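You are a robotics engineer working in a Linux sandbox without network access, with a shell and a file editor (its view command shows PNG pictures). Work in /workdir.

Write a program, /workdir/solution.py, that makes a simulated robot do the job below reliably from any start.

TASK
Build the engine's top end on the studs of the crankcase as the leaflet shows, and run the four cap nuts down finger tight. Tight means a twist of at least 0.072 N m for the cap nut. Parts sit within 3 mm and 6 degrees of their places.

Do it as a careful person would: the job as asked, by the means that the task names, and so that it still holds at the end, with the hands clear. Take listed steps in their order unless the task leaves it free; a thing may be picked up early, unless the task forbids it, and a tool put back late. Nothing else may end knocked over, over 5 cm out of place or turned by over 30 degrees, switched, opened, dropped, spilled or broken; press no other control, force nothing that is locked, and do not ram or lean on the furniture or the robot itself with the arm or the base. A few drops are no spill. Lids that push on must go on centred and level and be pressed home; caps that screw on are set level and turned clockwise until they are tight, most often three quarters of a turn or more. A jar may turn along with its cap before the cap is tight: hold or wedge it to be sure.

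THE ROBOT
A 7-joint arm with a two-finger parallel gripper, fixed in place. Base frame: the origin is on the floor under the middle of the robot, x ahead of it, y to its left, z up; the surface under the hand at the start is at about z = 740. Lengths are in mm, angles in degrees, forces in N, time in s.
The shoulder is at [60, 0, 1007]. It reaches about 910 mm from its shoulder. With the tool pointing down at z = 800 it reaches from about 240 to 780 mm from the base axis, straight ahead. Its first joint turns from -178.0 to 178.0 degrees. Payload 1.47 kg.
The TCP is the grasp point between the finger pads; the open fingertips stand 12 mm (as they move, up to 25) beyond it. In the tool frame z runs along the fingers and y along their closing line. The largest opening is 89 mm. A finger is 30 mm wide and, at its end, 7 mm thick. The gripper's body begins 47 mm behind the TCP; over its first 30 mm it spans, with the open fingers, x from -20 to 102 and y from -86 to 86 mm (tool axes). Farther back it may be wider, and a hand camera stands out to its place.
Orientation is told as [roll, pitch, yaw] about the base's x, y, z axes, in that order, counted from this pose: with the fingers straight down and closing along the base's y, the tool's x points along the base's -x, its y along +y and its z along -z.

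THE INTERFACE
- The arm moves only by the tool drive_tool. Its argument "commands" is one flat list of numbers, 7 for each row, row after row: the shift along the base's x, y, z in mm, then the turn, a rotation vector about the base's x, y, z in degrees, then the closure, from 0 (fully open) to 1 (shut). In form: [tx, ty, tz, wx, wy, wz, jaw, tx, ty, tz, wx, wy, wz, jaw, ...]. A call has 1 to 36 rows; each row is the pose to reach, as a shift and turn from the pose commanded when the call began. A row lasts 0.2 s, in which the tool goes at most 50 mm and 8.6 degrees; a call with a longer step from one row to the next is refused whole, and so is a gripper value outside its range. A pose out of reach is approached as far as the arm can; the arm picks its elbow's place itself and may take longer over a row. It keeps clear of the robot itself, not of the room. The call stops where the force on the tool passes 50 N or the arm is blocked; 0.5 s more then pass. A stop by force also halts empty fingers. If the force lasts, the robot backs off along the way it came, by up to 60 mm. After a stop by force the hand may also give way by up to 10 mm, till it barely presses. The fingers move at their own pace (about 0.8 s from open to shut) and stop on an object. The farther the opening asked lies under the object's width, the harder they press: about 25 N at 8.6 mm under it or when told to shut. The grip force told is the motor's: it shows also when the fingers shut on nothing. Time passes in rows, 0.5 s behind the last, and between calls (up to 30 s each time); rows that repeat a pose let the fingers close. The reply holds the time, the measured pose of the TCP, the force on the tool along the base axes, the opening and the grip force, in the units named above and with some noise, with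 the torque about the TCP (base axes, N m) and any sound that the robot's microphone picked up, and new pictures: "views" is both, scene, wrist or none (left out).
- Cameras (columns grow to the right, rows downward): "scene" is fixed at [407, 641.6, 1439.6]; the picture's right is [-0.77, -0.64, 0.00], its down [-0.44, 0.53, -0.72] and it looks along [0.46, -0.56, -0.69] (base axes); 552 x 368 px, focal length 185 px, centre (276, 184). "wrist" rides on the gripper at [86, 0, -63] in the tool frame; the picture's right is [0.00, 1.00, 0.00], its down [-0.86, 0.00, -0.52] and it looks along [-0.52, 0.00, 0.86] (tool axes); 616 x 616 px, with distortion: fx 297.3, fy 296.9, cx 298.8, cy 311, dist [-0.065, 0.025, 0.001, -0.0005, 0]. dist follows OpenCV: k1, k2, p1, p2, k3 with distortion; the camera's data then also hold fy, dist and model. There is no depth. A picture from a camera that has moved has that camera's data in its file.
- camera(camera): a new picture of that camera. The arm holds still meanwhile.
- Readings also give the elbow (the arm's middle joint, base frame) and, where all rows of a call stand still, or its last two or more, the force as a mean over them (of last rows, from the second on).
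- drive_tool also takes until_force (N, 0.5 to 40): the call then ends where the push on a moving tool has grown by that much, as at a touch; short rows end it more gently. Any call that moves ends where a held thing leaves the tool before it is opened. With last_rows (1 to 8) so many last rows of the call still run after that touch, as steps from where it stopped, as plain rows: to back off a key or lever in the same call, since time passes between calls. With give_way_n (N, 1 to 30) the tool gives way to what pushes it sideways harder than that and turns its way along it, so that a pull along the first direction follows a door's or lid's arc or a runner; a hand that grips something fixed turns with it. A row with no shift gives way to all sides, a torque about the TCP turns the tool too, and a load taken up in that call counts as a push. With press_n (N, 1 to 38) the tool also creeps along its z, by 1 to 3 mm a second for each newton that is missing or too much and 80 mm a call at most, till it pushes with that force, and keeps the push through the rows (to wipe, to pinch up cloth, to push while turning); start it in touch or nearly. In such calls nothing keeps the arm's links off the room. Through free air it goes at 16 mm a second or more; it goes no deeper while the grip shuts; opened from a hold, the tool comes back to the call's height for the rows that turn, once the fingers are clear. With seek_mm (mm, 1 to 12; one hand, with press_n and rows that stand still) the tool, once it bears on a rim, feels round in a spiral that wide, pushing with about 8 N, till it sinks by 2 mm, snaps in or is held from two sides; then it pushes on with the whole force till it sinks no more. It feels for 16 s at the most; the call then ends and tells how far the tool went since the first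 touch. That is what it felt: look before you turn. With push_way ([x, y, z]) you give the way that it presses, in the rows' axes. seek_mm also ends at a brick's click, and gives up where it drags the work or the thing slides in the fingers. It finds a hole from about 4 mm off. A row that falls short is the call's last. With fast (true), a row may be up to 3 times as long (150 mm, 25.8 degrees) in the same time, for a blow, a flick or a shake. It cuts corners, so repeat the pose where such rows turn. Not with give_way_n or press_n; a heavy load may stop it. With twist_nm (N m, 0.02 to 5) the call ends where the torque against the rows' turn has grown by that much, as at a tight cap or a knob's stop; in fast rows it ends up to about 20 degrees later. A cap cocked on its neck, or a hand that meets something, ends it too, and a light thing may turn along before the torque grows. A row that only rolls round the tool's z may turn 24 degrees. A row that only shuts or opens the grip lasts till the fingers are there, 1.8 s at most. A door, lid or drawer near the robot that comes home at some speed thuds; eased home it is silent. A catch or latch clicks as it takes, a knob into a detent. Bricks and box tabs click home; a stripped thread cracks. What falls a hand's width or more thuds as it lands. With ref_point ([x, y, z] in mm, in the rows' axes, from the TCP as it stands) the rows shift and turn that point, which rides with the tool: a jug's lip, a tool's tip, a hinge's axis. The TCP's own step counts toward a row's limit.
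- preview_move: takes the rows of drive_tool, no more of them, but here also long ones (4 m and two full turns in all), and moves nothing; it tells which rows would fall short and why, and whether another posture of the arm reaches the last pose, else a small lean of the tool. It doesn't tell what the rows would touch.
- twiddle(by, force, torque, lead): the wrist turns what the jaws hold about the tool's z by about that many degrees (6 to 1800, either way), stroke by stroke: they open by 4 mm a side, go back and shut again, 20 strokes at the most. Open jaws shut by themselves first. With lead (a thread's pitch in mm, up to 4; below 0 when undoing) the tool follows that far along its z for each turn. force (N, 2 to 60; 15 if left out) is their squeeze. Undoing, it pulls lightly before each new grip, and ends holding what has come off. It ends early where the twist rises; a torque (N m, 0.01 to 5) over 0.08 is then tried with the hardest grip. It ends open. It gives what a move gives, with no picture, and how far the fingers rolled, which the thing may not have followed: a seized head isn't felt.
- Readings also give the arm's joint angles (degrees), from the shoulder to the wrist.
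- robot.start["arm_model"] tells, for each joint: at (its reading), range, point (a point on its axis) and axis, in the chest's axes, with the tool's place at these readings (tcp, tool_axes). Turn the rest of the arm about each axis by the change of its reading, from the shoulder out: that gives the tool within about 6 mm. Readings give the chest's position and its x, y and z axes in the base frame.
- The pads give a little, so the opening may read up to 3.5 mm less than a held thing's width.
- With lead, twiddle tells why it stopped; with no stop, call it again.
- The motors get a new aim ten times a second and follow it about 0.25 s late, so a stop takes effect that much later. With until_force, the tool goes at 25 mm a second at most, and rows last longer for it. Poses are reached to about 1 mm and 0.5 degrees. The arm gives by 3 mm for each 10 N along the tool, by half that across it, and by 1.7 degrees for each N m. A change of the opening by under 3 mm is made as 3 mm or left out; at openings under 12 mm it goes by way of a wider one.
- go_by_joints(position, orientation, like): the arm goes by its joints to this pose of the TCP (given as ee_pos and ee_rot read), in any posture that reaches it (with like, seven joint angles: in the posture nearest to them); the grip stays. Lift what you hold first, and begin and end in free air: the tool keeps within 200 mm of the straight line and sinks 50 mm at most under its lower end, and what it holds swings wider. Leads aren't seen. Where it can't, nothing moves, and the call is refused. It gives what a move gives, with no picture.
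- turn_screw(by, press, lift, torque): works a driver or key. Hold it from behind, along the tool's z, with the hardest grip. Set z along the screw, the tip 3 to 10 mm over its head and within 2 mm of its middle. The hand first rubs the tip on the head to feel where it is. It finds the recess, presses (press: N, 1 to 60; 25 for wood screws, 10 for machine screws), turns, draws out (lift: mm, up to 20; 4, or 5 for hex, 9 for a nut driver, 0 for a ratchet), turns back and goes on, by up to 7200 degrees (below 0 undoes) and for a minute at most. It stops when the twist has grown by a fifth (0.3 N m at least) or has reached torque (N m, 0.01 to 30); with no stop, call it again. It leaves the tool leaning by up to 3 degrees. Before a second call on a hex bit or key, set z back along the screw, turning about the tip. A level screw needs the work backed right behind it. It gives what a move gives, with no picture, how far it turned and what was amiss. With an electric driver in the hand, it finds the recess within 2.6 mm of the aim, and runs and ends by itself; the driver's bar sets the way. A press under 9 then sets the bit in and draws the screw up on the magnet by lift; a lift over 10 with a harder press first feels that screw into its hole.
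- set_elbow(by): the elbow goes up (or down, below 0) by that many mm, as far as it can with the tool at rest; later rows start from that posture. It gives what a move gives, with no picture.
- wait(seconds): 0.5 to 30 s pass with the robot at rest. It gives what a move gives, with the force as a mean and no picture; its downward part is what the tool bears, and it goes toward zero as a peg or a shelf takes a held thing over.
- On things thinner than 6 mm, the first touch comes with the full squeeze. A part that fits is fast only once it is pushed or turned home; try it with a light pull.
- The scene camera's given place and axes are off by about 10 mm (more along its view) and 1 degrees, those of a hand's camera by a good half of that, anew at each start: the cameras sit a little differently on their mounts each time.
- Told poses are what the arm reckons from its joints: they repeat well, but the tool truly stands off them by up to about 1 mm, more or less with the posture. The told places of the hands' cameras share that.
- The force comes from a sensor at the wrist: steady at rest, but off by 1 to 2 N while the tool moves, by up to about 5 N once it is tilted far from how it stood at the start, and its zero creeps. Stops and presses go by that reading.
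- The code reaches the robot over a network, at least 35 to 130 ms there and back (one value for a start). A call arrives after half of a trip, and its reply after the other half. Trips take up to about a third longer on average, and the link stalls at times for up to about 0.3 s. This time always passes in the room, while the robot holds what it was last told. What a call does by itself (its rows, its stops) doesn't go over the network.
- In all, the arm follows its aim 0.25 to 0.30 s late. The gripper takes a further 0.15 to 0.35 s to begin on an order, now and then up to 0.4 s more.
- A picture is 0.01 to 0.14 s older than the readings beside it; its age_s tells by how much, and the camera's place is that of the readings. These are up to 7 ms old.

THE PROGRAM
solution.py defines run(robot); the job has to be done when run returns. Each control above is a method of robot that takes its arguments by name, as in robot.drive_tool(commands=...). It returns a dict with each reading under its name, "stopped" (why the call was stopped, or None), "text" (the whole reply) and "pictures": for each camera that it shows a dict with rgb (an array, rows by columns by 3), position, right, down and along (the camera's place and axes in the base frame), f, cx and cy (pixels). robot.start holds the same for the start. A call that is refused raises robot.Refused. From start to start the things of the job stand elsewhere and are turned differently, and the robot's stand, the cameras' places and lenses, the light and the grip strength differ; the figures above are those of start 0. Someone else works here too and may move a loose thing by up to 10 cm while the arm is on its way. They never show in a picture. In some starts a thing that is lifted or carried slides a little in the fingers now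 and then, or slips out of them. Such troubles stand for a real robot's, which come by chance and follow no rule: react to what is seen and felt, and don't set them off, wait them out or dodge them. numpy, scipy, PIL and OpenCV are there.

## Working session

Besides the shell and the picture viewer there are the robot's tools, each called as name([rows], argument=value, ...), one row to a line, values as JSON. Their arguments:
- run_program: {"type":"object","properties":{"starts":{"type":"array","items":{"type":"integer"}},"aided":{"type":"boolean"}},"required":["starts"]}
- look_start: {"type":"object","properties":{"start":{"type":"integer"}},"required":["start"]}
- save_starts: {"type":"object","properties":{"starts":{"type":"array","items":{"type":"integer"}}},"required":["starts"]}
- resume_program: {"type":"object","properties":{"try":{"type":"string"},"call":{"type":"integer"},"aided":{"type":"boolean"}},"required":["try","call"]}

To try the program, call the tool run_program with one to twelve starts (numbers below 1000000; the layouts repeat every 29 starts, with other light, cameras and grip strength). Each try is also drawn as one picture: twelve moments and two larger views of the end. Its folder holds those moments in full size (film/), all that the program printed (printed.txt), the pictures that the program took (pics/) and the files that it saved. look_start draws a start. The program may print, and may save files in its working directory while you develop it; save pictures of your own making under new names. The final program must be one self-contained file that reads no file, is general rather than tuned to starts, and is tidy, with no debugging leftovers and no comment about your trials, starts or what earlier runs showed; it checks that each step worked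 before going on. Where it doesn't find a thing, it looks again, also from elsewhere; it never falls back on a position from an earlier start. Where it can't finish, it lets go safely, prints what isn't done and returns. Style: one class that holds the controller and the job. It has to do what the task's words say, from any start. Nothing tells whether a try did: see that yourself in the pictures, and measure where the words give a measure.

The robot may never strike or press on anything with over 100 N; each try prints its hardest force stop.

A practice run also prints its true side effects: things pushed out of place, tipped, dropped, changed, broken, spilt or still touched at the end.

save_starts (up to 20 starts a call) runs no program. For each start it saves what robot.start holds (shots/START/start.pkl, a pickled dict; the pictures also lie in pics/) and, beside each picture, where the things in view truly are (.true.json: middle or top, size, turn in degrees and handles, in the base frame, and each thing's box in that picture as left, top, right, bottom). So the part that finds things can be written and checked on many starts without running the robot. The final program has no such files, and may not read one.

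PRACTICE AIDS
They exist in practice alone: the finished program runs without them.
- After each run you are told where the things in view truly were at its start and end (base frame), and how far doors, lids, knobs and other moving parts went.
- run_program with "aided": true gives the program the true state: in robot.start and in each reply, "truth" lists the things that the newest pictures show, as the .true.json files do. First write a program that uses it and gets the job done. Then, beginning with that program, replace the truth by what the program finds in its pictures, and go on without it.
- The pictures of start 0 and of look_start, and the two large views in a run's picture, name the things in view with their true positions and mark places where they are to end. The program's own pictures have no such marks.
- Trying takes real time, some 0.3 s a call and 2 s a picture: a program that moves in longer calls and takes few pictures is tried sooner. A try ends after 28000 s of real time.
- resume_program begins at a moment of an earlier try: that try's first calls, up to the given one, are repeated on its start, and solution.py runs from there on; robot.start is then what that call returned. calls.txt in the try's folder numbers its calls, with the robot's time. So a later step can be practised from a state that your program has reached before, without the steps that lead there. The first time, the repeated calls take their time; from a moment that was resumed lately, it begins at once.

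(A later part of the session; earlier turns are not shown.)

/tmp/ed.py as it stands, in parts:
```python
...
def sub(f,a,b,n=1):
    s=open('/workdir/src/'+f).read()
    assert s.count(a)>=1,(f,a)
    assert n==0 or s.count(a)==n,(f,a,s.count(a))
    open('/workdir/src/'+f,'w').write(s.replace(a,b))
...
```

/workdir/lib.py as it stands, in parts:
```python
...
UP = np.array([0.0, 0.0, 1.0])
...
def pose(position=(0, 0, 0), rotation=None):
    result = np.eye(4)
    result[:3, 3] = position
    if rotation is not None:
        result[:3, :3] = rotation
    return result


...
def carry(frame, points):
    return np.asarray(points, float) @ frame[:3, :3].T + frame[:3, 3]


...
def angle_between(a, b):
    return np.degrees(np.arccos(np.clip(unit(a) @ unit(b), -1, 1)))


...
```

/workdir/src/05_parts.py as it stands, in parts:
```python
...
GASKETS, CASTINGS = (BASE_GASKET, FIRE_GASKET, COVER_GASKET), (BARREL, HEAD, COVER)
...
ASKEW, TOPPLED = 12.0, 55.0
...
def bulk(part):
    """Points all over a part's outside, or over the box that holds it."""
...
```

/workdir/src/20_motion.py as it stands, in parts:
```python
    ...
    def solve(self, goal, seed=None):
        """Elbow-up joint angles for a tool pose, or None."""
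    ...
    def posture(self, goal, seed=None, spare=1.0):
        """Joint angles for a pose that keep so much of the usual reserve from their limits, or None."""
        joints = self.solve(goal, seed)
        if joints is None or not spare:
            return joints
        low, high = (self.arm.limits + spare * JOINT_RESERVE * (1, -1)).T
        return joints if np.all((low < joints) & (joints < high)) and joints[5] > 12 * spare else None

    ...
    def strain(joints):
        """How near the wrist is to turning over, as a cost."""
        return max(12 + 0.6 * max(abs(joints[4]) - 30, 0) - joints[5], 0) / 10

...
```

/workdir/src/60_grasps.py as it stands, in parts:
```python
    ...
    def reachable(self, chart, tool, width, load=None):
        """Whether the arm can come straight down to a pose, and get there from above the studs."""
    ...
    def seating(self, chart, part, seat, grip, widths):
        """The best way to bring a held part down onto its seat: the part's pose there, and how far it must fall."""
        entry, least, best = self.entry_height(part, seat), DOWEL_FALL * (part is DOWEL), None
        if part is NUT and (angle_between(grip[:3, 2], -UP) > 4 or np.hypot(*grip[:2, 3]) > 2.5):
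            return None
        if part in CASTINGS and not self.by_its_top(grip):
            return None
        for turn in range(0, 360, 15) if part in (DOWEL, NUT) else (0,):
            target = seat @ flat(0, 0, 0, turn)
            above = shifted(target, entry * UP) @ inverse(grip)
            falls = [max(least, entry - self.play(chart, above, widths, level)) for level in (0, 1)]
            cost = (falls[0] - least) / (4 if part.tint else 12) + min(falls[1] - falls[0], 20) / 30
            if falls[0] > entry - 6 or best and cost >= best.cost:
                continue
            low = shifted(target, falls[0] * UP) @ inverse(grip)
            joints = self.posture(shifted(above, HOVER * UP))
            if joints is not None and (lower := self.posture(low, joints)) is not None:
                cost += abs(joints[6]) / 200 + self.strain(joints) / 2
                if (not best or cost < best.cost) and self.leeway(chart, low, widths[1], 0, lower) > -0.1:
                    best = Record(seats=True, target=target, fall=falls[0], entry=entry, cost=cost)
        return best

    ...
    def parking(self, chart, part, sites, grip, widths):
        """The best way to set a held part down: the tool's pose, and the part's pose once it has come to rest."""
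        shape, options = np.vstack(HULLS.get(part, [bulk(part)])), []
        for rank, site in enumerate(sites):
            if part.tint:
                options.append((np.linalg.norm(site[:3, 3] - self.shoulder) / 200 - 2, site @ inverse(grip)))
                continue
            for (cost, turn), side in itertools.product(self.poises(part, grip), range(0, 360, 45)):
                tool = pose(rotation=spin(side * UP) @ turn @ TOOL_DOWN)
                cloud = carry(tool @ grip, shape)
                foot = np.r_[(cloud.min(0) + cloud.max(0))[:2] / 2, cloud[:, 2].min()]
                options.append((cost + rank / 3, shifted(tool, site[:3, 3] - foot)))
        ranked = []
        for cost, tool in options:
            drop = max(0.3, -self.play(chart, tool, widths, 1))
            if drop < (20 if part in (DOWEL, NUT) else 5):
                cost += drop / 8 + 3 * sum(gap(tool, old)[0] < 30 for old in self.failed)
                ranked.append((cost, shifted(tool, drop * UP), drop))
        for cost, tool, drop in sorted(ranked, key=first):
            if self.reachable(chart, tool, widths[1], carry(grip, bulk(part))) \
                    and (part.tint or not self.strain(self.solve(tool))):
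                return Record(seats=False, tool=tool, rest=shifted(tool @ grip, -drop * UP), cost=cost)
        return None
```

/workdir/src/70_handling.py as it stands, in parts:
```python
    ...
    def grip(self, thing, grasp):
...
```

```bash
cd /workdir && cat src/00_head.py src/10_init.py src/20_motion.py
```

```text
"""Builds an engine's top end on the studs of its crankcase.

Lengths are in mm and angles in degrees. A pose is a 4 x 4 matrix. A part's frame
has its origin on the cylinder's axis in its top face, x away from the chain
tunnel and z up; the engine's frame is the same, on the crankcase's deck.
"""
import contextlib
import functools
import heapq
import itertools
import re

import cv2
import numpy as np
from scipy import fft, ndimage
from scipy.optimize import least_squares
from scipy.spatial.transform import Rotation

UP = np.array([0.0, 0.0, 1.0])
TOOL_DOWN = np.diag([-1.0, 1.0, -1.0])
ON_ITS_SIDE = np.array([[0.0, 0.0, 1.0], [0.0, 1.0, 0.0], [-1.0, 0.0, 0.0]])
FULL_OPEN = 88.8
CAMERA_PITCH = 31.2
SHADE_STEPS = np.float32(4000)
BENCH_SHADE = np.sqrt(np.float32([88, 100, 80]))


class Mishap(Exception):
    """A step didn't go as planned; it may be tried again."""


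SETBACKS = (Mishap, ValueError, cv2.error)


class Record:
    """A bundle of named values that equals only itself."""

    def __init__(self, **values):
        self.__dict__.update(values)


def unit(v):
    v = np.asarray(v, float)
    return v / np.maximum(np.linalg.norm(v, axis=-1, keepdims=True), 1e-9)


def spin(vector):
    """Rotation matrix of a rotation vector."""
    return cv2.Rodrigues(np.radians(np.asarray(vector, float)))[0]


def turn_of(matrix):
    """Rotation vector of a rotation matrix."""
    return Rotation.from_matrix(matrix[:3, :3]).as_rotvec(degrees=True)


def pose(position=(0, 0, 0), rotation=None):
    result = np.eye(4)
    result[:3, 3] = position
    if rotation is not None:
        result[:3, :3] = rotation
    return result


def flat(x, y, z, yaw=0.0):
    return pose((x, y, z), spin((0, 0, yaw)))


def inverse(frame):
    return pose(-frame[:3, :3].T @ frame[:3, 3], frame[:3, :3].T)


def carry(frame, points):
    return np.asarray(points, float) @ frame[:3, :3].T + frame[:3, 3]


def shifted(frame, shift):
    return pose(frame[:3, 3] + shift, frame[:3, :3])


def gap(a, b):
    """Distance and angle between two poses."""
    return np.linalg.norm(b[:3, 3] - a[:3, 3]), np.linalg.norm(turn_of(b @ inverse(a)))


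def blend(a, b, part):
    return pose(a[:3, 3] + part * (b[:3, 3] - a[:3, 3]), spin(part * turn_of(b @ inverse(a))) @ a[:3, :3])


def heading(vector):
    return np.degrees(np.arctan2(vector[1], vector[0]))


def bearing(angle):
    return np.array([np.cos(np.radians(angle)), np.sin(np.radians(angle)), 0.0])


def wrap(angle):
    return (angle + 180.0) % 360.0 - 180.0


def angle_between(a, b):
    return np.degrees(np.arccos(np.clip(unit(a) @ unit(b), -1, 1)))


def attitude(side, lean=0.0, roll=0.0):
    """Tool axes with the camera toward the heading `side` and the hand leaning that way."""
    return spin((0, 0, side + 180)) @ spin((0, -lean, 0)) @ spin((roll, 0, 0)) @ TOOL_DOWN


def tip_reach(width):
    """How far the fingertips stand beyond the TCP; they move on an arc."""
    swing = 35.5 - (FULL_OPEN - width) / 2
    return np.sqrt(55.0 ** 2 - swing ** 2) - 30.0


def first(entry):
    return entry[0]


def climb(rate, values, moves, steps):
    """Raises rate(values) by trying each move at each step size; returns the rate and the values."""
    best = rate(values)
    for step in steps:
        for move in itertools.chain(*zip(moves, -moves)):
            while (score := rate(values + step * move)) > best:
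                values, best = values + step * move, score
    return best, values


def disc(radius):
    x, y = np.mgrid[-int(radius):int(radius) + 1, -int(radius):int(radius) + 1]
    return (np.hypot(x, y) <= radius + 0.25).astype(np.uint8)


def peaks(score, radius, least):
    """Indices of the local maxima above a level, the highest first."""
    score = score.astype(np.float32)
    tops = np.argwhere((score > least) & (score >= cv2.dilate(score, disc(radius))))
    return [tuple(top) for top in tops[np.argsort(-score[tuple(tops.T)])]]


def light_of(shades):
    """Logarithm of the brightness. Shades are the square roots of red, green and blue."""
    return 2 * np.log(shades.mean(-1))


def tint_of(shades):
    """Logarithms of red over green and of green over blue."""
    return -2 * np.diff(np.log(shades), axis=-1)


def brass_of(shades):
    red, yellow = np.moveaxis(tint_of(shades), -1, 0)
    return np.clip((yellow - np.maximum(np.abs(red), 0.2) - 0.15) / 0.2, 0, 1)


def steel_of(shades):
    red, yellow = np.moveaxis(tint_of(shades), -1, 0)
    grey = 0.18 - np.maximum(np.abs(red - 0.05) - 0.02, np.abs(yellow - 0.04))
    return np.clip(np.minimum(red - 0.5 * yellow + 0.14, grey) / 0.08, 0, 1)


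def casting_of(shades):
    """Grey or black, even in the glow of the wood; neither green nor brightly warm."""
    red, yellow = np.moveaxis(tint_of(shades), -1, 0)
    return np.clip(np.minimum(red - 0.5 * yellow + 0.15, 0.26 - red * shades.mean(-1) / 10) / 0.08, 0, 1)


def circling(radius):
    """Rows that go round three times in a circle that grows and shrinks again, and rock about the vertical."""
    phase = np.linspace(0, 6 * np.pi, 34)
    rows = np.zeros((len(phase), 6))
    rows[:, [0, 1, 5]] = np.sin(np.outer(phase, (1, 1, 1.4)) + (0, np.pi / 2, 0))
    return radius * np.abs(np.sin(phase / 6))[:, None] ** 0.5 * rows


def lying(frame):
    return abs(frame[2, 2]) < 0.7


def corners(low, high):
    return np.array(list(itertools.product(*zip(low, high))), float)


def hand_pieces(width):
    """The hand as hexahedra in the tool frame: four corners at each of two levels."""
    def prism(x0, y0, z0, x1, y1, z1):
        return np.array([[x, y, z] for xs, ys, z in ((x0, y0, z0), (x1, y1, z1))
                         for x in xs for y in ys], float)

    tip, half = tip_reach(width), width / 2
    finger = [prism((-15, 15), (half, half + 7), tip, (-15, 15), (half, half + 7), tip - 15),
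              prism((-16, 16), (half, half + 10), tip - 15, (-16, 16), (half, half + 11), tip - 38),
              prism((-16, 16), (half + 2, half + 20), tip - 38, (-16, 16), (half + 2, half + 30), tip - 55),
              prism((-8, 8), (half + 5, half + 36), tip - 55, (-8, 8), (25, half + 42), tip - 80)]
    body = [prism((-20, 29), (-49, 49), -47, (-38, 38), (-45, 45), -150),
            prism((-58, -20), (-17, 17), -77, (-58, -20), (-17, 17), -116),
            prism((80, 100), (-20, 20), -52, (72, 110), (-20, 20), -75),
            prism((60, 110), (-20, 20), -75, (30, 90), (-20, 20), -115)]
    return finger + [piece * (1, -1, 1) for piece in finger] + body


@functools.cache
def hand_points(width, fineness=1):
    """Points on the fingers and on the rest of the hand, close enough that no stud fits between them."""
    def skin(piece, spacing):
        piece = piece.reshape(2, 2, 2, 3)
        counts = [int(np.linalg.norm(np.diff(piece, axis=axis), axis=-1).max() / spacing) + 2 for axis in range(3)]
        a, b, c = (np.linspace((1, 0), (0, 1), count) for count in counts)
        outer = np.pad(np.zeros(np.subtract(counts, 2), bool), 1, constant_values=True)
        return np.einsum("ai,bj,ck,ijkn->abcn", a, b, c, piece)[outer]

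    pieces = hand_pieces(width)
    return [np.asfortranarray(np.vstack([skin(piece, spacing / fineness) for piece in group]), np.float32)
            for group, spacing in ((pieces[:8], 4.5), (pieces[8:], 7))]



class TopEndBuilder:
    """The controller and the job."""

    def __init__(self, robot):
        self.robot = robot
        start = robot.start
        self.read(start)
        self.jaw = 0.0
        self.aim = self.tool
        model = start["arm_model"]
        chest = np.array(start["chest position"])
        self.arm = Record(at=np.array(model["at"]), limits=np.array(model["range"]),
                          points=np.array(model["point"]) + chest, axes=unit(model["axis"]),
                          tool=self.tool.copy())
        self.shoulder = self.arm.points[0]
        self.mount = self.told_axes = None
        self.balance = np.ones(3, np.float32)
        self.bench = 740.0
        self.area = self.to_cells = self.engine = self.drums = self.ground = None
        self.bench_top = np.zeros(2 * AREA[::-1] + 1, np.uint8)
        self.overviews = []
        self.things = []
        self.built = []
        self.held = self.strayed = None
        self.fallen = set()
        self.failed = []
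        self.unreached = []
        self.doubtful = []
        self.questioned = []
        self.scans = 0

    # ------------------------------------------------------------------ kinematics

    def forward(self, joints):
        """The tool's pose, and each joint's point and axis."""
        rotation, shift, points, axes = np.eye(3), np.zeros(3), [], []
        for point, axis, angle in zip(self.arm.points, self.arm.axes, joints - self.arm.at):
            points.append(rotation @ point + shift)
            axes.append(rotation @ axis)
            rotation = rotation @ spin(axis * angle)
            shift = points[-1] - rotation @ point
        return pose(shift, rotation) @ self.arm.tool, np.array(points), np.array(axes)

    def solve(self, goal, seed=None):
        """Elbow-up joint angles for a tool pose, or None."""
        wrist = carry(goal, (0, 0, -247)) - self.shoulder
        if np.linalg.norm(wrist) > 722:
            return None
        if seed is None:
            azimuth = heading(wrist)
            seed = [azimuth, 10, 0, 100, 0, 80, wrap(azimuth - heading(goal[:3, 1]) - 90)]
        joints = np.array(seed, float)
        ease = np.array([1, 1, 0.05, 1, 1, 1, 1])
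        for _ in range(25):
            tool, points, axes = self.forward(joints)
            error = np.r_[(goal[:3, 3] - tool[:3, 3]) / 300, np.radians(turn_of(goal @ inverse(tool)))]
            if np.abs(error).max() < 1e-3:
                break
            jacobian = np.vstack([np.cross(axes, tool[:3, 3] - points).T / 300, axes.T]) * ease
            step = ease * (jacobian.T @ np.linalg.solve(jacobian @ jacobian.T + 2e-4 * np.eye(6), error))
            joints += np.degrees(step * min(1.0, 0.5 / np.abs(step).max()))
        else:
            return None
        return joints

    def joints_for(self, goal):
        if (joints := self.solve(goal)) is None:
            raise Mishap("a place is out of the arm's reach")
        return joints

    def posture(self, goal, seed=None, spare=1.0):
        """Joint angles for a pose that keep so much of the usual reserve from their limits, or None."""
        joints = self.solve(goal, seed)
        if joints is None or not spare:
            return joints
        low, high = (self.arm.limits + spare * JOINT_RESERVE * (1, -1)).T
        return joints if np.all((low < joints) & (joints < high)) and joints[5] > 12 * spare else None

    @staticmethod
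    def strain(joints):
        """How near the wrist is to turning over, as a cost."""
        return max(12 + 0.6 * max(abs(joints[4]) - 30, 0) - joints[5], 0) / 10

    def barred(self, tool):
        """Whether the arm has lately failed to get to a pose much like this one."""
        return any(np.linalg.norm(tool[:2, 3] - other[:2, 3]) < 60 and gap(tool, other)[1] < 20 for other in self.unreached)

    # ------------------------------------------------------------------ moving

    def read(self, reply):
        rotation = Rotation.from_euler("xyz", reply["ee_rot"], degrees=True).as_matrix()
        self.tool = pose(reply["ee_pos"], rotation @ TOOL_DOWN)
        self.joints = np.array(reply["joint angles"], float)
        self.force = np.array(reply.get("mean force", reply["wrist_force"]), float)
        self.width = reply["gripper_width"]
        self.reply = reply
        return reply

    def call(self, control, **arguments):
        try:
            return self.read(getattr(self.robot, control)(**arguments))
        except self.robot.Refused as refusal:
            self.aim = self.tool
            raise Mishap(f"a move was refused: {refusal}") from None

    def drive(self, rows, **options):
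        return self.call("drive_tool", commands=[float(value) for row in rows for value in (*row, self.jaw)], **options)

    def pause(self, rows=1, **options):
        return self.drive(np.zeros((rows, 6)), **options)

    def swing(self, goal, joints):
        """Goes to a pose by the joints; False if the robot finds no way there."""
        angles = Rotation.from_matrix(goal[:3, :3] @ TOOL_DOWN).as_euler("xyz", degrees=True)
        try:
            self.call("go_by_joints", position=goal[:3, 3].tolist(), orientation=angles.tolist(), like=joints.tolist())
        except Mishap:
            return False
        self.aim = self.tool if self.reply["stopped"] else goal
        self.check_hold()
        return True

    def follow(self, path, **options):
        """Drives through poses, one to a row; False if it stopped or fell short."""
        for start in range(0, len(path), 22):
            poses = path[start:start + 22]
            rows = [np.r_[goal[:3, 3] - self.aim[:3, 3], turn_of(goal @ inverse(self.aim))] for goal in poses]
            stopped = self.drive(rows, **options)["stopped"]
            arrived = not stopped and np.all(np.less(gap(self.tool, poses[-1]), (6, 3)))
            self.aim = poses[-1] if arrived else self.tool
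            self.check_hold()
            if not arrived:
                return False
        return True

    def glide(self, goal, pace=30.0, **options):
        """A straight move of `pace` mm a row at the most."""
        length, angle = gap(self.aim, goal)
        count = int(max(length / pace, angle / min(7.5, pace / 3))) + 1
        return self.follow([blend(self.aim, goal, part / count) for part in range(1, count + 1)], **options)

    def settle(self, goal, pace=30.0):
        """A straight move through free air, corrected for what the arm gives under its load."""
        for _ in range(4):
            if not self.glide(goal, pace):
                return False
            length, angle = gap(self.tool, goal)
            if length < 0.6 and angle < 0.35:
                break
            self.aim = blend(self.aim, self.tool, 1.0 if length > 1.3 else 0.5)
        return length < 2

    def set_width(self, width):
        self.jaw = float(np.clip(1 - width / FULL_OPEN, 0, 1))
        self.pause()
        self.pause(2)

    def check_hold(self):
        if self.held and (self.width < self.held.least or "left" in (self.reply["stopped"] or "")):
            self.strayed, self.held = self.held.thing.part, None
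            self.fallen.add(self.strayed)
            raise Mishap(f"the {self.strayed.name} has left the fingers")
```

```bash
cd /workdir && cat src/70_handling.py src/80_job.py src/52_toppled.py
```

```text
    # ------------------------------------------------------------------ handling

    def grip(self, thing, grasp):
        name = thing.part.name
        self.set_width(grasp.opening)
        path = self.approach(grasp.start)
        self.failed.append(grasp.tool)
        self.lower_by_steps(path)
        if not self.on_engine(thing):
            self.confirm(thing)
        if self.close_in(grasp.tool) > 2.5:
            raise Mishap(f"something is in the fingers' way to the {name}")
        self.set_width(grasp.squeeze)
        least = max(grasp.hold - 5, 0.7 * grasp.hold, grasp.squeeze + 1.2)
        if not least < self.width < grasp.hold + 7:
            self.set_width(grasp.opening)
            if thing not in self.built:
                self.things.remove(thing)
                self.strayed = thing.part
            raise Mishap(f"the fingers did not get the {name}")
        self.things.remove(thing)
        self.held = Record(thing=thing, grip=grasp.grip, least=least, widths=grasp.widths)

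    def take(self, thing, grasp):
        self.grip(thing, grasp)
        if not (self.glide(grasp.start, 5, until_force=20) and self.rise()):
            self.let_go(self.tool @ grasp.grip)
            raise Mishap(f"the {thing.part.name} does not come free")
        self.failed.pop()

    def let_go(self, frame):
        """Opens the fingers and leaves the thing, which is taken to be at that pose."""
        held, self.held = self.held, None
        self.set_width(held.widths[1])
        held.thing.pose = frame
        self.things.append(held.thing)
        if held.thing.part in CASTINGS and not self.by_its_top(held.grip):
            self.fallen.add(held.thing.part)
            self.glide(self.aim @ pose(-60 * UP), 5, until_force=20)
        self.rise()

    def inspect(self):
        """Measures how the held thing sits in the fingers; of a slim one, too little shows."""
        held, part = self.held, self.held.thing.part
        if part.profile is not None and self.width < 40:
            return
        view, fits = self.snap(), []
        as_taken = self.fit_part([view], part, self.tool @ held.grip, (0.4, 0.3, 0.4, 0.4, 0.7, 0.4), (2, 2), self.tool)[1]
        for start in [np.zeros(3)] + [6 * bearing(angle)[[0, 2, 1]] for angle in range(0, 360, 60)]:
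            frame, share = self.fit_part([view], part, self.tool @ shifted(held.grip, start), (3, 1, 3, 3, 5, 4),
                                         (10, 6, 4, 2, 2), self.tool)
            fits.append((share - 0.06 * start.any(), inverse(self.tool) @ frame))
        share, grip = max(fits, key=first)
        if share > 0.45 and (part in CASTINGS or as_taken < 0.33 and gap(grip, held.grip)[0] > 2.5):
            held.grip = grip

    def put_down(self):
        """Sets the held thing down at a free place or, if there is none, where it was taken from."""
        held, thing = self.held, self.held.thing
        plan = self.parking(self.chart(), thing.part, self.sites(thing), held.grip, held.widths)
        if plan is None and self.on_engine(thing):
            raise Mishap(f"there is no place to set the {thing.part.name} down")
        tool, rest = (plan.tool, plan.rest) if plan else (thing.pose @ inverse(held.grip), thing.pose)
        self.failed.append(tool)
        self.lower_by_steps(self.approach(tool)[:-1])
        if self.close_in(tool) > 12:
            raise Mishap(f"the place for the {thing.part.name} is not free")
        self.failed.pop()
        thing.relaid += 1
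        self.let_go(rest)

    def put_on(self, seat):
        """Brings the held part down the studs; False if it sits in the fingers so that this can't be done."""
        held = self.held
        part, chart, taken = held.thing.part, self.chart(), held.grip
        if plan := self.seating(chart, part, seat, taken, held.widths):
            self.travel(shifted(plan.target @ inverse(taken), (plan.entry + HOVER) * UP))
            self.inspect()
            as_taken = np.all(np.less(gap(taken, held.grip), 3))
            plan = self.seating(chart, part, seat, held.grip, held.widths) or as_taken and plan
        if not plan:
            return False
        goal = plan.target @ inverse(held.grip)
        self.travel(shifted(goal, (plan.entry + HOVER) * UP))
        self.settle(shifted(goal, (plan.entry + 8) * UP), 10)
        if part is NUT:
            self.start_nut(shifted(goal, plan.entry * UP))
            self.run_down(goal[2, 3])
        else:
            self.lower(goal[2, 3] + max(plan.fall + 10, plan.entry - 20), goal[2, 3] + plan.fall)
        self.let_go(seat)
        return True

    def sink(self, height, pace, force=5):
        """Takes the tool straight down to a height; False if it meets something first."""
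        way = height - self.aim[2, 3]
        return way > -0.2 or self.glide(shifted(self.aim, way * UP), pace, until_force=force)

    def lower(self, entered, height):
        """Takes the held part onto the studs and down them; a rigid one that bears on their tips feels its way in."""
        for _ in range(3):
            if self.sink(entered, 2) or self.held.thing.part.tint:
                break
            self.feel()
        if self.tool[2, 3] > entered + 2:
            raise Mishap(f"the {self.held.thing.part.name} does not go onto the studs")
        if any(self.sink(height + 10, 5) for _ in range(3)):
            self.sink(height, 1.5)

    def feel(self):
        self.pause(3, press_n=9, seek_mm=3, push_way=[0, 0, -1])
        self.aim = self.tool
        self.check_hold()

    def start_nut(self, entry):
        """Sets the held nut on its stud's tip."""
        self.glide(shifted(entry, -3.5 * UP), 1, until_force=4)
        if self.tool[2, 3] > entry[2, 3] - 1.2:
            self.feel()
        off = self.tool[:3, 3] - entry[:3, 3]
        if off[2] > -1.2 or np.hypot(*off[:2]) > 2.5:
            raise Mishap("the cap nut does not find its stud")

    def turn_nut(self, by):
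        """Turns the nut between the fingers; returns why that stopped, if it did."""
        axis, wrist = self.aim, self.joints[6]
        stopped = self.call("twiddle", by=by, force=15, torque=NUT_TWIST * (1 if by > 0 else 2),
                            lead=np.sign(by).item())["stopped"]
        self.aim, self.jaw = self.tool, 1 - self.width / FULL_OPEN if self.width > 17 else 1.0
        if not stopped:
            self.glide(self.aim @ flat(0, 0, 0, (wrist - self.joints[6]) / 2), 15)
            self.settle(shifted(axis, (self.tool[2, 3] - axis[2, 3]) * UP), 15)
        return stopped

    def run_down(self, height):
        """Turns the nut until it is tight, with the tool at about that height.

        A nut that binds high up is undone, and one that doesn't take is lifted off.
        """
        start = self.tool[2, 3]
        for _ in range(7):
            stopped = self.turn_nut(720)
            if self.tool[2, 3] < height - 4 or stopped and self.tool[2, 3] > height + 3.5:
                break
            if stopped and self.tight(stopped):
                return
        self.turn_nut(-min(1800, 360 * (start - self.tool[2, 3] + 1)))
        self.set_width(0)
        self.check_hold()
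        raise Mishap("the cap nut does not run down")

    def tighten(self, nut, seat):
        """Turns a nut that is on its stud until it is tight."""
        chart = self.chart([nut])
        grasps = [grasp for grasp in self.standing_grasps(nut) if grasp.cost == 0
                  and self.fit_in(chart, nut, grasp, False) and self.reachable(chart, grasp.tool, grasp.opening)]
        if not grasps:
            raise Mishap("a cap nut can't be got at")
        grasp = min(grasps, key=lambda grasp: grasp.cost + abs(self.solve(grasp.tool)[6]) / 200)
        self.grip(nut, grasp)
        self.failed.pop()
        self.run_down(grasp.tool[2, 3] + seat[2, 3] - nut.pose[2, 3])
        self.let_go(seat)

    @staticmethod
    def tight(stopped):
        twist = re.search(r"([\d.]+) N m", stopped)
        return "torque asked for" in stopped or bool(twist) and float(twist[1]) > 0.8 * NUT_TWIST

    # ------------------------------------------------------------------ the job

    def loose(self):
        return [thing for thing in self.things if thing not in self.built and thing.part not in FIXTURES]

    def select(self, part, seat):
        """The thing of a kind that is easiest to bring to a seat; first of all one that is on the engine."""
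        things = [thing for thing in self.loose() if thing.part is part]
        if not things:
            raise Mishap(f"no {part.name} is in sight")

        def trouble(thing):
            grasp = self.choose(thing, seat)
            return not self.on_engine(thing), grasp.cost - 3 * thing.relaid if grasp else np.inf

        return min(things, key=trouble) if len(things) > 1 else things[0]

    def riders(self, thing):
        """The loose things that lie on a gasket."""
        def rides(other):
            cloud = carry(inverse(thing.pose) @ other.pose, bulk(other.part))
            over = (np.abs(cloud[:, 0] + 12.4) < 53) & (np.abs(cloud[:, 1]) < 39)
            return other.part.profile is not None and over.any() and cloud[:, 2].mean() > -1

        return [other for other in self.loose() if thing.part.tint and rides(other)]

    def hindrance(self, thing, seat, spared):
        """The loose thing that keeps the hand from another, if there is one."""
        near = sorted((other for other in self.loose() if other not in spared and gap(thing.pose, other.pose)[0] < 200),
                      key=lambda other: gap(thing.pose, other.pose)[0])
        if near and self.choose(thing, seat, near):
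            return next(other for count, other in enumerate(near, 1) if self.choose(thing, seat, near[:count]))
        return None

    def move(self, thing, seat=None, spared=()):
        """One move toward bringing a thing onto a seat or, with none, to a free place. True if it was put on the seat."""
        if not self.stays_put(thing):
            self.locate(thing)
        riders, spared = self.riders(thing), (thing, *spared)
        grasp = None if riders else self.choose(thing, seat)
        if self.tucked(thing) and not (grasp and grasp.cost < AWKWARD) and (plan := self.rolling(thing)):
            self.roll_out(thing, *plan)
        elif grasp:
            self.take(thing, grasp)
            if grasp.seats and self.put_on(seat):
                return True
            self.put_down()
        elif other := riders[0] if riders else self.hindrance(thing, seat, spared):
            self.move(other, None, spared)
        else:
            self.drag(thing)
        return False

    def shut_in(self, thing):
        """Whether the stack will make a thing hard to get at by the time that it is needed."""
        if self.tucked(thing):
            return True
        turn = max(index for index, (part, _) in enumerate(STACK) if part is thing.part)
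        stack = [Record(part=part, pose=self.engine @ seat) for part, seat in STACK[:turn] if part in CASTINGS]
        if not stack or thing.relaid or gap(thing.pose, self.engine)[0] > 400:
            return False
        present, costs = self.things, []
        for standing in ([], stack):
            self.things = [other for other in present if other.part in FIXTURES] + standing
            grasp = self.choose(thing, None if thing.part.profile is not None else self.engine @ STACK[turn][1])
            costs.append(grasp.cost if grasp else np.inf)
        self.things = present
        return costs[1] >= costs[0] + 3

    def tidy(self):
        """Moves a thing that would be shut in; True if there is none."""
        thing = next(filter(self.shut_in, self.loose()), None)
        if thing:
            self.move(thing)
        return thing is None

    def missing(self, part):
        return sum(kind is part for kind, _ in STACK) - sum(thing.part is part for thing in self.things)

    def advance(self, part, seat):
        """Moves one thing: a part onto its seat, or what must be moved first. True once the part sits."""
        if self.strayed is part and self.missing(part) and (frame := self.examine(part, seat)) is not None:
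            self.things.append(Record(part=part, pose=frame, relaid=0))
        self.strayed = None
        thing = self.select(part, seat)
        if part is NUT and np.linalg.norm(thing.pose[:2, 3] - seat[:2, 3]) < 3 and self.on_engine(thing):
            self.tighten(thing, seat)
        elif not self.sits(thing, seat):
            stuck = part.profile is None and self.on_engine(thing)
            if not (stuck and self.coax(thing, seat) or self.move(thing, seat)):
                return False
        frame = self.examine(part, seat)
        if frame is None and part not in (DOWEL, NUT):
            self.things.remove(thing)
            self.strayed = part
            raise Mishap(f"the {part.name} is not seen on its seat")
        thing.pose = seat if frame is None else frame
        if not self.sits(thing, seat):
            print(f"the {part.name} has stuck over its seat; trying again")
            return False
        thing.pose = seat
        self.built.append(thing)
        return True

    def free_hand(self):
        if self.held and not self.glide(shifted(self.aim, 12 * UP), 3, until_force=20):
            self.let_go(self.tool @ self.held.grip)
        self.rise()
        if self.held:
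            self.put_down()

    def recover(self):
        """Gets the hand free and empty, and looks everything over again."""
        self.free_hand()
        views = self.scan()
        self.take_stock(views)
        if any(self.missing(part) for part, _ in STACK):
            self.take_stock(views + self.scan_engine())

    def persist(self, step, remedy, tries):
        """Repeats a step until it returns True, with the remedy after each mishap."""
        upset = None
        for _ in range(tries):
            try:
                if upset:
                    remedy()
                upset = None
                if step():
                    return
            except SETBACKS as mishap:
                upset = mishap
                print(f"{mishap}; trying again")
        raise Mishap(str(upset or "the part does not come to sit"))

    def install(self, part, seat):
        self.unreached.clear()
        self.persist(lambda: self.advance(part, seat), self.recover, 14)

    def recheck_nuts(self):
        """Goes over the nuts once more, as each may have been eased by those that came after it."""
        for nut in self.built[-4:]:
            seat = nut.pose
            self.persist(lambda: self.tighten(nut, seat) or True, self.free_hand, 3)

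    def work(self):
        try:
            self.persist(self.survey, lambda: None, 3)
            try:
                self.persist(self.tidy, self.recover, 14)
            except Mishap:
                self.recover()
            for part, seat in STACK:
                self.install(part, self.engine @ seat)
            self.recheck_nuts()
            print("The top end is built and its four cap nuts are tight.")
        except Exception as trouble:
            left = ", ".join(part.name for part, _ in STACK[len(self.built):])
            print(f"Stopped: {trouble}. " + (f"Not fitted: {left}." if left else "The cap nuts are not all checked."))
            if self.engine is not None:
                self.withdraw()

    def withdraw(self):
        """Leaves the hand empty and clear; a thing that has no better place is set down right under it."""
        with contextlib.suppress(*SETBACKS):
            self.free_hand()
        with contextlib.suppress(*SETBACKS):
            if self.held:
                self.sink(self.bench + 20, 5)
                self.let_go(self.tool @ self.held.grip)


def run(robot):
    cv2.setNumThreads(1)
    TopEndBuilder(robot).work()

    def screens(self, without):
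        """A relief of what hides a casting or is as grey as one: the tall things, and all beyond the bench."""
        relief = self.relief([without])
        return np.where((relief > self.bench + 23) | (self.bench_top == 0), relief + 20, np.float32(self.bench))

    def detect_toppled(self, views, part, zone, count=1, anew=None):
        """Looks for a casting that has fallen over, by its silhouette."""
        screens, grid, found = self.screens(anew), self.zone_grid(zone, part.height / 2, 4), []
        metal = self.blend_views(views, grid, screens, casting_of) * (self.lookup(screens, grid) == self.bench)
        for top in peaks(cv2.GaussianBlur(metal, (0, 0), 6), 15, 0.35)[:3]:
            if len(near := self.showing(views, grid[top], screens)) > 1:
                fits = [self.face_up(near, part, *fit) for fit in self.fit_silhouette(near, part, grid[top], screens)]
                self.fits = sorted(fits, key=first)[::-1]
                found += [Record(part=part, pose=frame, score=score, relaid=0) for score, frame in fits if score > 0.62]
        return sorted(found, key=lambda thing: -thing.score)[:count]

    def fit_silhouette(self, views, part, middle, screens):
        """Tries each face of a casting downward, then lets the best fits tilt as they would on something low."""
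        overlap, cloud = self.metal_overlap(views, part, middle, screens), np.vstack(HULLS[part])

        def placed(rotation, values):
            rotation = spin(values[3:]) @ rotation
            turned = cloud @ rotation.T
            foot = np.r_[(turned.min(0) + turned.max(0))[:2] / 2, turned[:, 2].min()]
            return pose(np.r_[middle[:2], self.bench] + values[:3] - foot, rotation)

        def tried(rotation, values, moves, steps):
            def rate(trial):
                return overlap(placed(rotation, trial)) - max(-trial[2], trial[2] - 12, 0) / 100

            return *climb(rate, values, np.diag([1, 1, 1, 1.3, 1.3, 1.3])[moves], steps), rotation

        fits = [tried(spin(yaw * UP) @ topple, np.zeros(6), [0, 1, 5], (10, 5))
                for topple in TOPPLES for yaw in range(0, 360, 45)]
        fits = [tried(rotation, values, slice(None), (6, 4, 3, 2, 1, 1))
                for _, values, rotation in sorted(fits, key=first)[-12:]]
        return [(score, placed(rotation, values)) for score, values, rotation in fits]

    def face_up(self, views, part, score, frame):
        """Amends a silhouette's score and pose by the lines of the top face, in the views that would show them."""
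        facing = [view for view in views if angle_between(view.eye[:3, 3] - frame[:3, 3], frame[:3, 2]) < 72]
        if not facing:
            return score, frame
        fitted, share = self.fit_part(facing, part, frame, (2, 2, 2, 3, 3, 3))
        return score + 0.1 * (share - 0.7), fitted if share > 0.6 else frame
```

```bash
cd /workdir && cp -r src /tmp/src_ctx14a && cat > /tmp/e1.py <<'EOF'
import sys; sys.path.insert(0,'/tmp')
from ed import *
sub('52_toppled.py', "                self.fits = sorted(fits, key=first)[::-1]\n", "")
sub('60_grasps.py', """        for cost, tool, drop in sorted(ranked, key=first):
            if self.reachable(chart, tool, widths[1], carry(grip, bulk(part))) \\
                    and (part.tint or not self.strain(self.solve(tool))):
""", """        for cost, tool, drop in sorted(ranked, key=first):
            if self.by_its_faces(part, grip) and not self.at_ease(tool @ pose(-WITHDRAWAL * UP)):
                continue
            if self.reachable(chart, tool, widths[1], carry(grip, bulk(part))) \\
                    and (part.tint or not self.strain(self.solve(tool))):
""")
sub('60_grasps.py', """    @staticmethod
    def by_its_top(grip):
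        return angle_between(grip[:3, 2], -UP) < TOPPLED
""", """    @staticmethod
    def by_its_faces(part, grip):
        \"\"\"Whether a part is a casting that is held on its side or upside down.\"\"\"
        return part in CASTINGS and angle_between(grip[:3, 2], -UP) >= TOPPLED
""")
sub('60_grasps.py', "if part in CASTINGS and not self.by_its_top(grip):\n            return None", "if self.by_its_faces(part, grip):\n            return None")
sub('60_grasps.py', "if part in CASTINGS and not self.by_its_top(grip):\n            turns", "if self.by_its_faces(part, grip):\n            turns")
sub('70_handling.py', "if held.thing.part in CASTINGS and not self.by_its_top(held.grip):", "if self.by_its_faces(held.thing.part, held.grip):")
sub('70_handling.py', "pose(-60 * UP)", "pose(-WITHDRAWAL * UP)")
sub('20_motion.py', '''    def barred(self, tool):''', '''    def at_ease(self, tool):
        """Whether the arm is neither folded up nor wrung at a pose."""
        joints = self.posture(tool)
        return joints is not None and joints[3] < 140 and abs(joints[4]) < 85

    def barred(self, tool):''')
EOF
python3 /tmp/e1.py; grep -n "by_its_top" src/*.py dev/*.py; cat src/05_parts.py
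```

```text
def stroke(vertices, z=0.0):
    """Points and tangents along a line of (x, y) vertices."""
    vertices = np.c_[vertices, np.full(len(vertices), z)]
    pieces = []
    for start, end in zip(vertices, vertices[1:]):
        count = int(np.linalg.norm(end - start) / 2.5) + 1
        parts = (np.arange(count)[:, None] + 0.5) / count
        pieces.append(np.c_[start + parts * (end - start), np.tile(unit(end - start), (count, 1))])
    return np.vstack(pieces)


def ring(x, y, radius, z=0.0):
    angles = np.linspace(0, 2 * np.pi, int(2 * radius) + 12, endpoint=False)
    cos, sin, zero = np.cos(angles), np.sin(angles), np.zeros_like(angles)
    return np.c_[x + radius * cos, y + radius * sin, z + zero, -sin, cos, zero]


def both_sides(vertices, z=0.0):
    return [stroke(np.multiply(vertices, (1, side)), z) for side in (1, -1)]


def window(left, right, half):
    return both_sides([(left, 0), (left, half - 2), (left + 2, half), (right - 2, half), (right, half - 2), (right, 0)])


def box(left, right, half, top=0.0, y=0.0, depth=0.0):
    return corners((left, y - half, top - depth), (right, y + half, top))


def prism_of(lines, top, bottom):
    outline = cv2.convexHull(np.float32(np.vstack(lines)[:, :2]))
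    return np.array([(x, y, z) for x, y in cv2.approxPolyDP(outline, 0.7, True)[:, 0] for z in (top, bottom)])


def flat_part(name, height, lines, solids, tint=None):
    """A part known by the lines of its top face. A solid is a convex outline followed by its openings."""
    return Record(name=name, height=height, lines=np.vstack(lines), solids=solids, tint=tint, profile=None, least=0.5)


def turned_part(name, least, profile, rims):
    """A part known by its (z, radius) profile and the rims that show; its origin is on its axis."""
    profile = np.array(profile, float)
    cloud = np.vstack([ring(0, 0, radius, z) for z, radius in profile])[:, :3]
    return Record(name=name, height=profile[-1, 0], lines=np.vstack([ring(0, 0, radius, z) for z, radius in rims]),
                  solids=[[cloud]], tint=None, profile=profile, least=least)


def gasket(name, height, openings, lines, tint):
    outlines = [np.vstack(outline)[:, :3] for outline in [RIM] + openings]
    return flat_part(name, height, RIM + WIDE_HOLES + sum(openings, lines), [outlines], tint)


DECK, PISTON_TOP, STUD_TIP = 100.0, 39.0, 153.5
STUDS = np.array([(28.0, 27.0), (-28.0, -27.0), (28.0, -27.0), (-28.0, 27.0)])
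RIM = both_sides([(-63.1, 0), (-62.1, 23.8), (-58.2, 27.2), (-50.5, 28.1), (-43.4, 31), (-34.4, 36.3), (-15, 37.1),
                  (15, 37.1), (34.5, 35.9), (37.3, 32.4), (38.3, 0)])
RIM_BAND = np.vstack(RIM)[:, :3] * (0.94, 0.91, 1) - (0.7, 0, 0)
TUNNEL = window(-55.7, -42.2, 20.6)
WIDE_HOLES = [ring(x, y, 5.1) for x, y in STUDS]
HOLES = [ring(x, y, 3.5) for x, y in STUDS]
BOSSES = [ring(x, y, 8.0) for x, y in STUDS]
RAILS = (-135, -89, -23, 23, 89, 135)

BASE_GASKET = gasket("base gasket", 1.0, [TUNNEL, [ring(0, 0, 28.2)]], [], (-0.35, 0.3))
FIRE_GASKET = gasket("fire ring gasket", 1.5, [TUNNEL, [ring(0, 0, 25.2)]], [ring(0, 0, 28.5)], (0.07, 0.05))
COVER_GASKET = gasket("cover gasket", 1.0, [window(-55.7, 28, 18.6)], [], (0.72, 0.75))
BARREL = flat_part("barrel", 76.0, RIM + TUNNEL + WIDE_HOLES[:2] + HOLES[2:] + [ring(0, 0, 25.0)],
                   [[box(-63, 47.5, 46, depth=76)]])
HEAD = flat_part("head", 52.0,
                 RIM + HOLES + both_sides([(-56, 0), (-56, 16.7), (-54, 18.7), (-38, 18.7), (-38, 13)])
                 + both_sides([(-28, 13), (-28, 18.7), (16, 18.7), (16, 13)]) + both_sides([(27.7, 0), (27.7, 16)]),
                 [[box(-63, 47.5, 46, depth=52), box(-27, 15, 18.7)], [box(-27, 15, 18.7, -19.5)]])
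COVER = flat_part("cover", 25.0,
                  [boss[np.abs(boss[:, 1]) > 22] for boss in BOSSES] + HOLES
                  + both_sides([(-58.4, 0), (-58.4, 21.5), (-35, 21.5)]) + both_sides([(-21, 21.5), (21, 21.5)])
                  + both_sides([(31.5, 0), (31.5, 19)]),
                  [[box(-63, 38, 37, -21, depth=4)], [box(-59, 32, 22)]] + [[boss[:, :3]] for boss in BOSSES])
BLOCK = flat_part("block", 12.0,
                  both_sides([(-145, 0), (-145, 42), (145, 42), (145, 0)])
                  + [ring(x, 20, 5.1) for x in (-128, -88, -48, -8)],
                  [[box(-145, 145, 42)]] + [[box(x - 5, x + 5, 3.5, 7, y)] for x in (62, 116) for y in (-11, 11)])
RACK = flat_part("rack", 12.0,
                 [stroke([(side * 52, y - 4), (side * 66, y - 4), (side * 66, y + 4), (side * 52, y + 4)])
                  for y in RAILS for side in (-1, 1)]
                 + [stroke([(x, -130), (x, 130)], -6) for x in (-64, -54, 54, 64)],
                 [[box(-66, 66, 4, 0, y)] for y in RAILS] + [[box(x - 5, x + 5, 139, -5)] for x in (-59, 59)])
CASE_BODY = (-66, 52, 55, 81)
CASE_BLOCKS = ((-100, 88, 72, 8), (-13, 2, 69, 43), (-60, 50, 62, 50), CASE_BODY, (-66, 44, 43, 91), (-64, 39, 38, DECK))
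CASE_POSTS = ([(x, y, 7.5, 14) for x in (-88, 76) for y in (-60, 60)] + [(x, y, 3, DECK + STUD_TIP) for x, y in STUDS]
              + [(0, 0, 25, DECK + PISTON_TOP)])
CRANKCASE = flat_part("crankcase", DECK, RIM + TUNNEL + [ring(0, 0, 25.0, PISTON_TOP)],
                      [[box(left, right, half, top - DECK)] for left, right, half, top in CASE_BLOCKS]
                      + [[ring(x, y, radius, top - DECK)[:, :3]] for x, y, radius, top in CASE_POSTS])
DRUM_SIZES, DRUM_AXIS = ((52, 74, 34), (-88, -66, 38), (-93, -88, 9)), -50.0
DRUMS = flat_part("the crankcase's round ends", 0.0, RIM,
                  [[box(left, right, radius * bearing(angle)[0], DRUM_AXIS + radius * bearing(angle + 15)[1])]
                   for left, right, radius in DRUM_SIZES for angle in range(0, 90, 15)])
FIXTURES = (CRANKCASE, DRUMS, BLOCK, RACK)
DOWEL = turned_part("dowel", 0.35, [(0, 5), (16, 5)], [(0, 5), (16, 5), (16, 3.4), (0, 3.4)])
NUT = turned_part("cap nut", 0.6, [(0, 7.7), (1.5, 7.7), (1.5, 6.5), (9.5, 6.5), (9.5, 6), (10.5, 6), (12.8, 5.55),
                              (14.7, 4.25), (16, 2.3), (16.5, 0.3)], [(0, 7.7), (1.5, 7.7), (9.5, 6.5)])
CAMSHAFT = turned_part("camshaft", 0.35, [(-39, 15.5), (-34, 15.5), (-34, 7), (-23, 7), (-23, 13), (-15, 13), (-15, 7),
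                                    (-5, 7), (-5, 10), (5, 10), (5, 7), (13, 7), (13, 10), (23, 10), (23, 7), (31, 7),
                                    (31, 13), (39, 13)],
                       [(-39, 15.5), (-34, 15.5), (-23, 13), (-15, 13), (-5, 10), (5, 10), (13, 10), (23, 10),
                        (31, 13), (39, 13)])
SPROCKET = np.vstack([ring(0, 0, radius, -36.5)[:, :3] for radius in (10, 13)])
END_FOR_END = pose((0, 0, 16), TOOL_DOWN)
GASKETS, CASTINGS = (BASE_GASKET, FIRE_GASKET, COVER_GASKET), (BARREL, HEAD, COVER)
STACK = ([(DOWEL, pose((*stud, -8))) for stud in STUDS[:2]]
         + [(BASE_GASKET, pose((0, 0, 1))), (BARREL, pose((0, 0, 65)))]
         + [(DOWEL, pose((*stud, 57))) for stud in STUDS[:2]]
         + [(FIRE_GASKET, pose((0, 0, 66.5))), (HEAD, pose((0, 0, 118.5))),
            (CAMSHAFT, pose((-14.3, 0, 118), ON_ITS_SIDE)), (COVER_GASKET, pose((0, 0, 119.5))),
            (COVER, pose((0, 0, 144.5)))]
         + [(NUT, pose((*stud, 144.5))) for stud in STUDS])
STRIPS = {BASE_GASKET: (10, 9), FIRE_GASKET: (13, 12), COVER_GASKET: (10, 18.5)}
TOUCH_SPOTS = {COVER: [(-45, 0, 0), (-12, 0, 0), (20, 0, 0)], BARREL: [(0, -31, 0), (0, 31, 0), (32, 0, 0), (-34, 0, 0)],
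               HEAD: [(0, -28, 0), (0, 28, 0), (33, 0, 0)]}
DRAG_PRESS = {BARREL: 20, HEAD: 20, COVER: 9}
METALS = {NUT: brass_of, DOWEL: steel_of, **dict.fromkeys(CASTINGS, casting_of)}
FINS = both_sides([(-63, 0), (-62, 25), (-58, 35), (-51, 41), (-38, 45), (0, 46), (43, 45), (47, 40), (47.5, 0)])
HULLS = {BARREL: [prism_of(RIM, 0, -64), prism_of(FINS, -4, -60), prism_of([ring(0, 0, 28)], -64, -76)],
         HEAD: [prism_of(RIM, 0, -52), prism_of(FINS, -11, -49)],
         COVER: [prism_of(RIM, -21, -25), box(-59, 32, 22, depth=21)] + [prism_of([boss], 0, -21) for boss in BOSSES]}
UNDERSIDES = {BARREL: [((0, 0, -71), way, 72, 56) for way in (0, 90)], HEAD: [((-59.4, 0, -45), 90, 14, 7.4)],
              COVER: [((-59.4, 0, -22), 90, 22, 7.4)]}
TOPPLES = [spin(turn) for turn in ((90, 0, 0), (-90, 0, 0), (0, 90, 0), (0, -90, 0), (180, 0, 0), (0, 0, 0))]
NUT_LYING, NUT_LEANING = 98.0, 33.0
RESTS = {NUT: {0: 0, 10: 0.3, 20: 1, 30: 2.5, NUT_LYING: 7, 80: 8, 120: 8},
         DOWEL: {0: 0, 10: 1, 18: 3, 90: 7}, CAMSHAFT: {90: 0}}
LEAFLET_LEAN, LEAFLET_HEIGHT = 26.0, 270.0
MARGINS, CRAMPED = (1, 3, 6, 10, 16, 24), (3.0, 1.2, 0.4, 0.0)
BOWL = np.vstack([ring(0, 0, np.sin(angle), -np.cos(angle))[:, :3] for angle in np.radians([10, 30, 50, 70, 90])])
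FOREARM = np.array([(0, 28), (0, 62), (45, 20), (45, 60), (90, 15), (90, 55), (135, 30), (180, 8), (225, 0), (270, 0)]
                   + [(along, -8) for along in (0, 30, 60, 90, 135, 180)])
JOINT_RESERVE = np.array([(57, 57), (10, 10), (10, 10), (18, 15), (15, 15), (10, 10), (18, 18)])
TALLEST, CRUISE, CEILING, FARTHEST = 85.0, 310.0, 440.0, 930.0
HOVER, SLANT_IN, DOWEL_FALL = 22.0, 35.0, 26.0
DETOUR, AWKWARD = 7.0, 25.0
ASKEW, TOPPLED = 12.0, 55.0
NUT_TWIST = 0.12
PRESSING_WIDTH = 65.0
AREA, SEARCHED = np.array([560, 460]), np.array([400, 320])


@functools.cache
def bulk(part):
    """Points all over a part's outside, or over the box that holds it."""
    cloud = np.vstack([solid[0] for solid in part.solids])
    if part.profile is not None:
        return cloud
    low, high = cloud.min(0), cloud.max(0)
    xs, ys = (np.linspace(a, b, int((b - a) / 12) + 2) for a, b in zip(low[:2], high))
    return np.array(list(itertools.product(xs, ys, (-part.height, 0))))


def tilted(thing, least):
    """Whether a thing is a casting that is tilted by more than so much."""
    return thing.part in CASTINGS and angle_between(thing.pose[:3, 2], UP) > least
```

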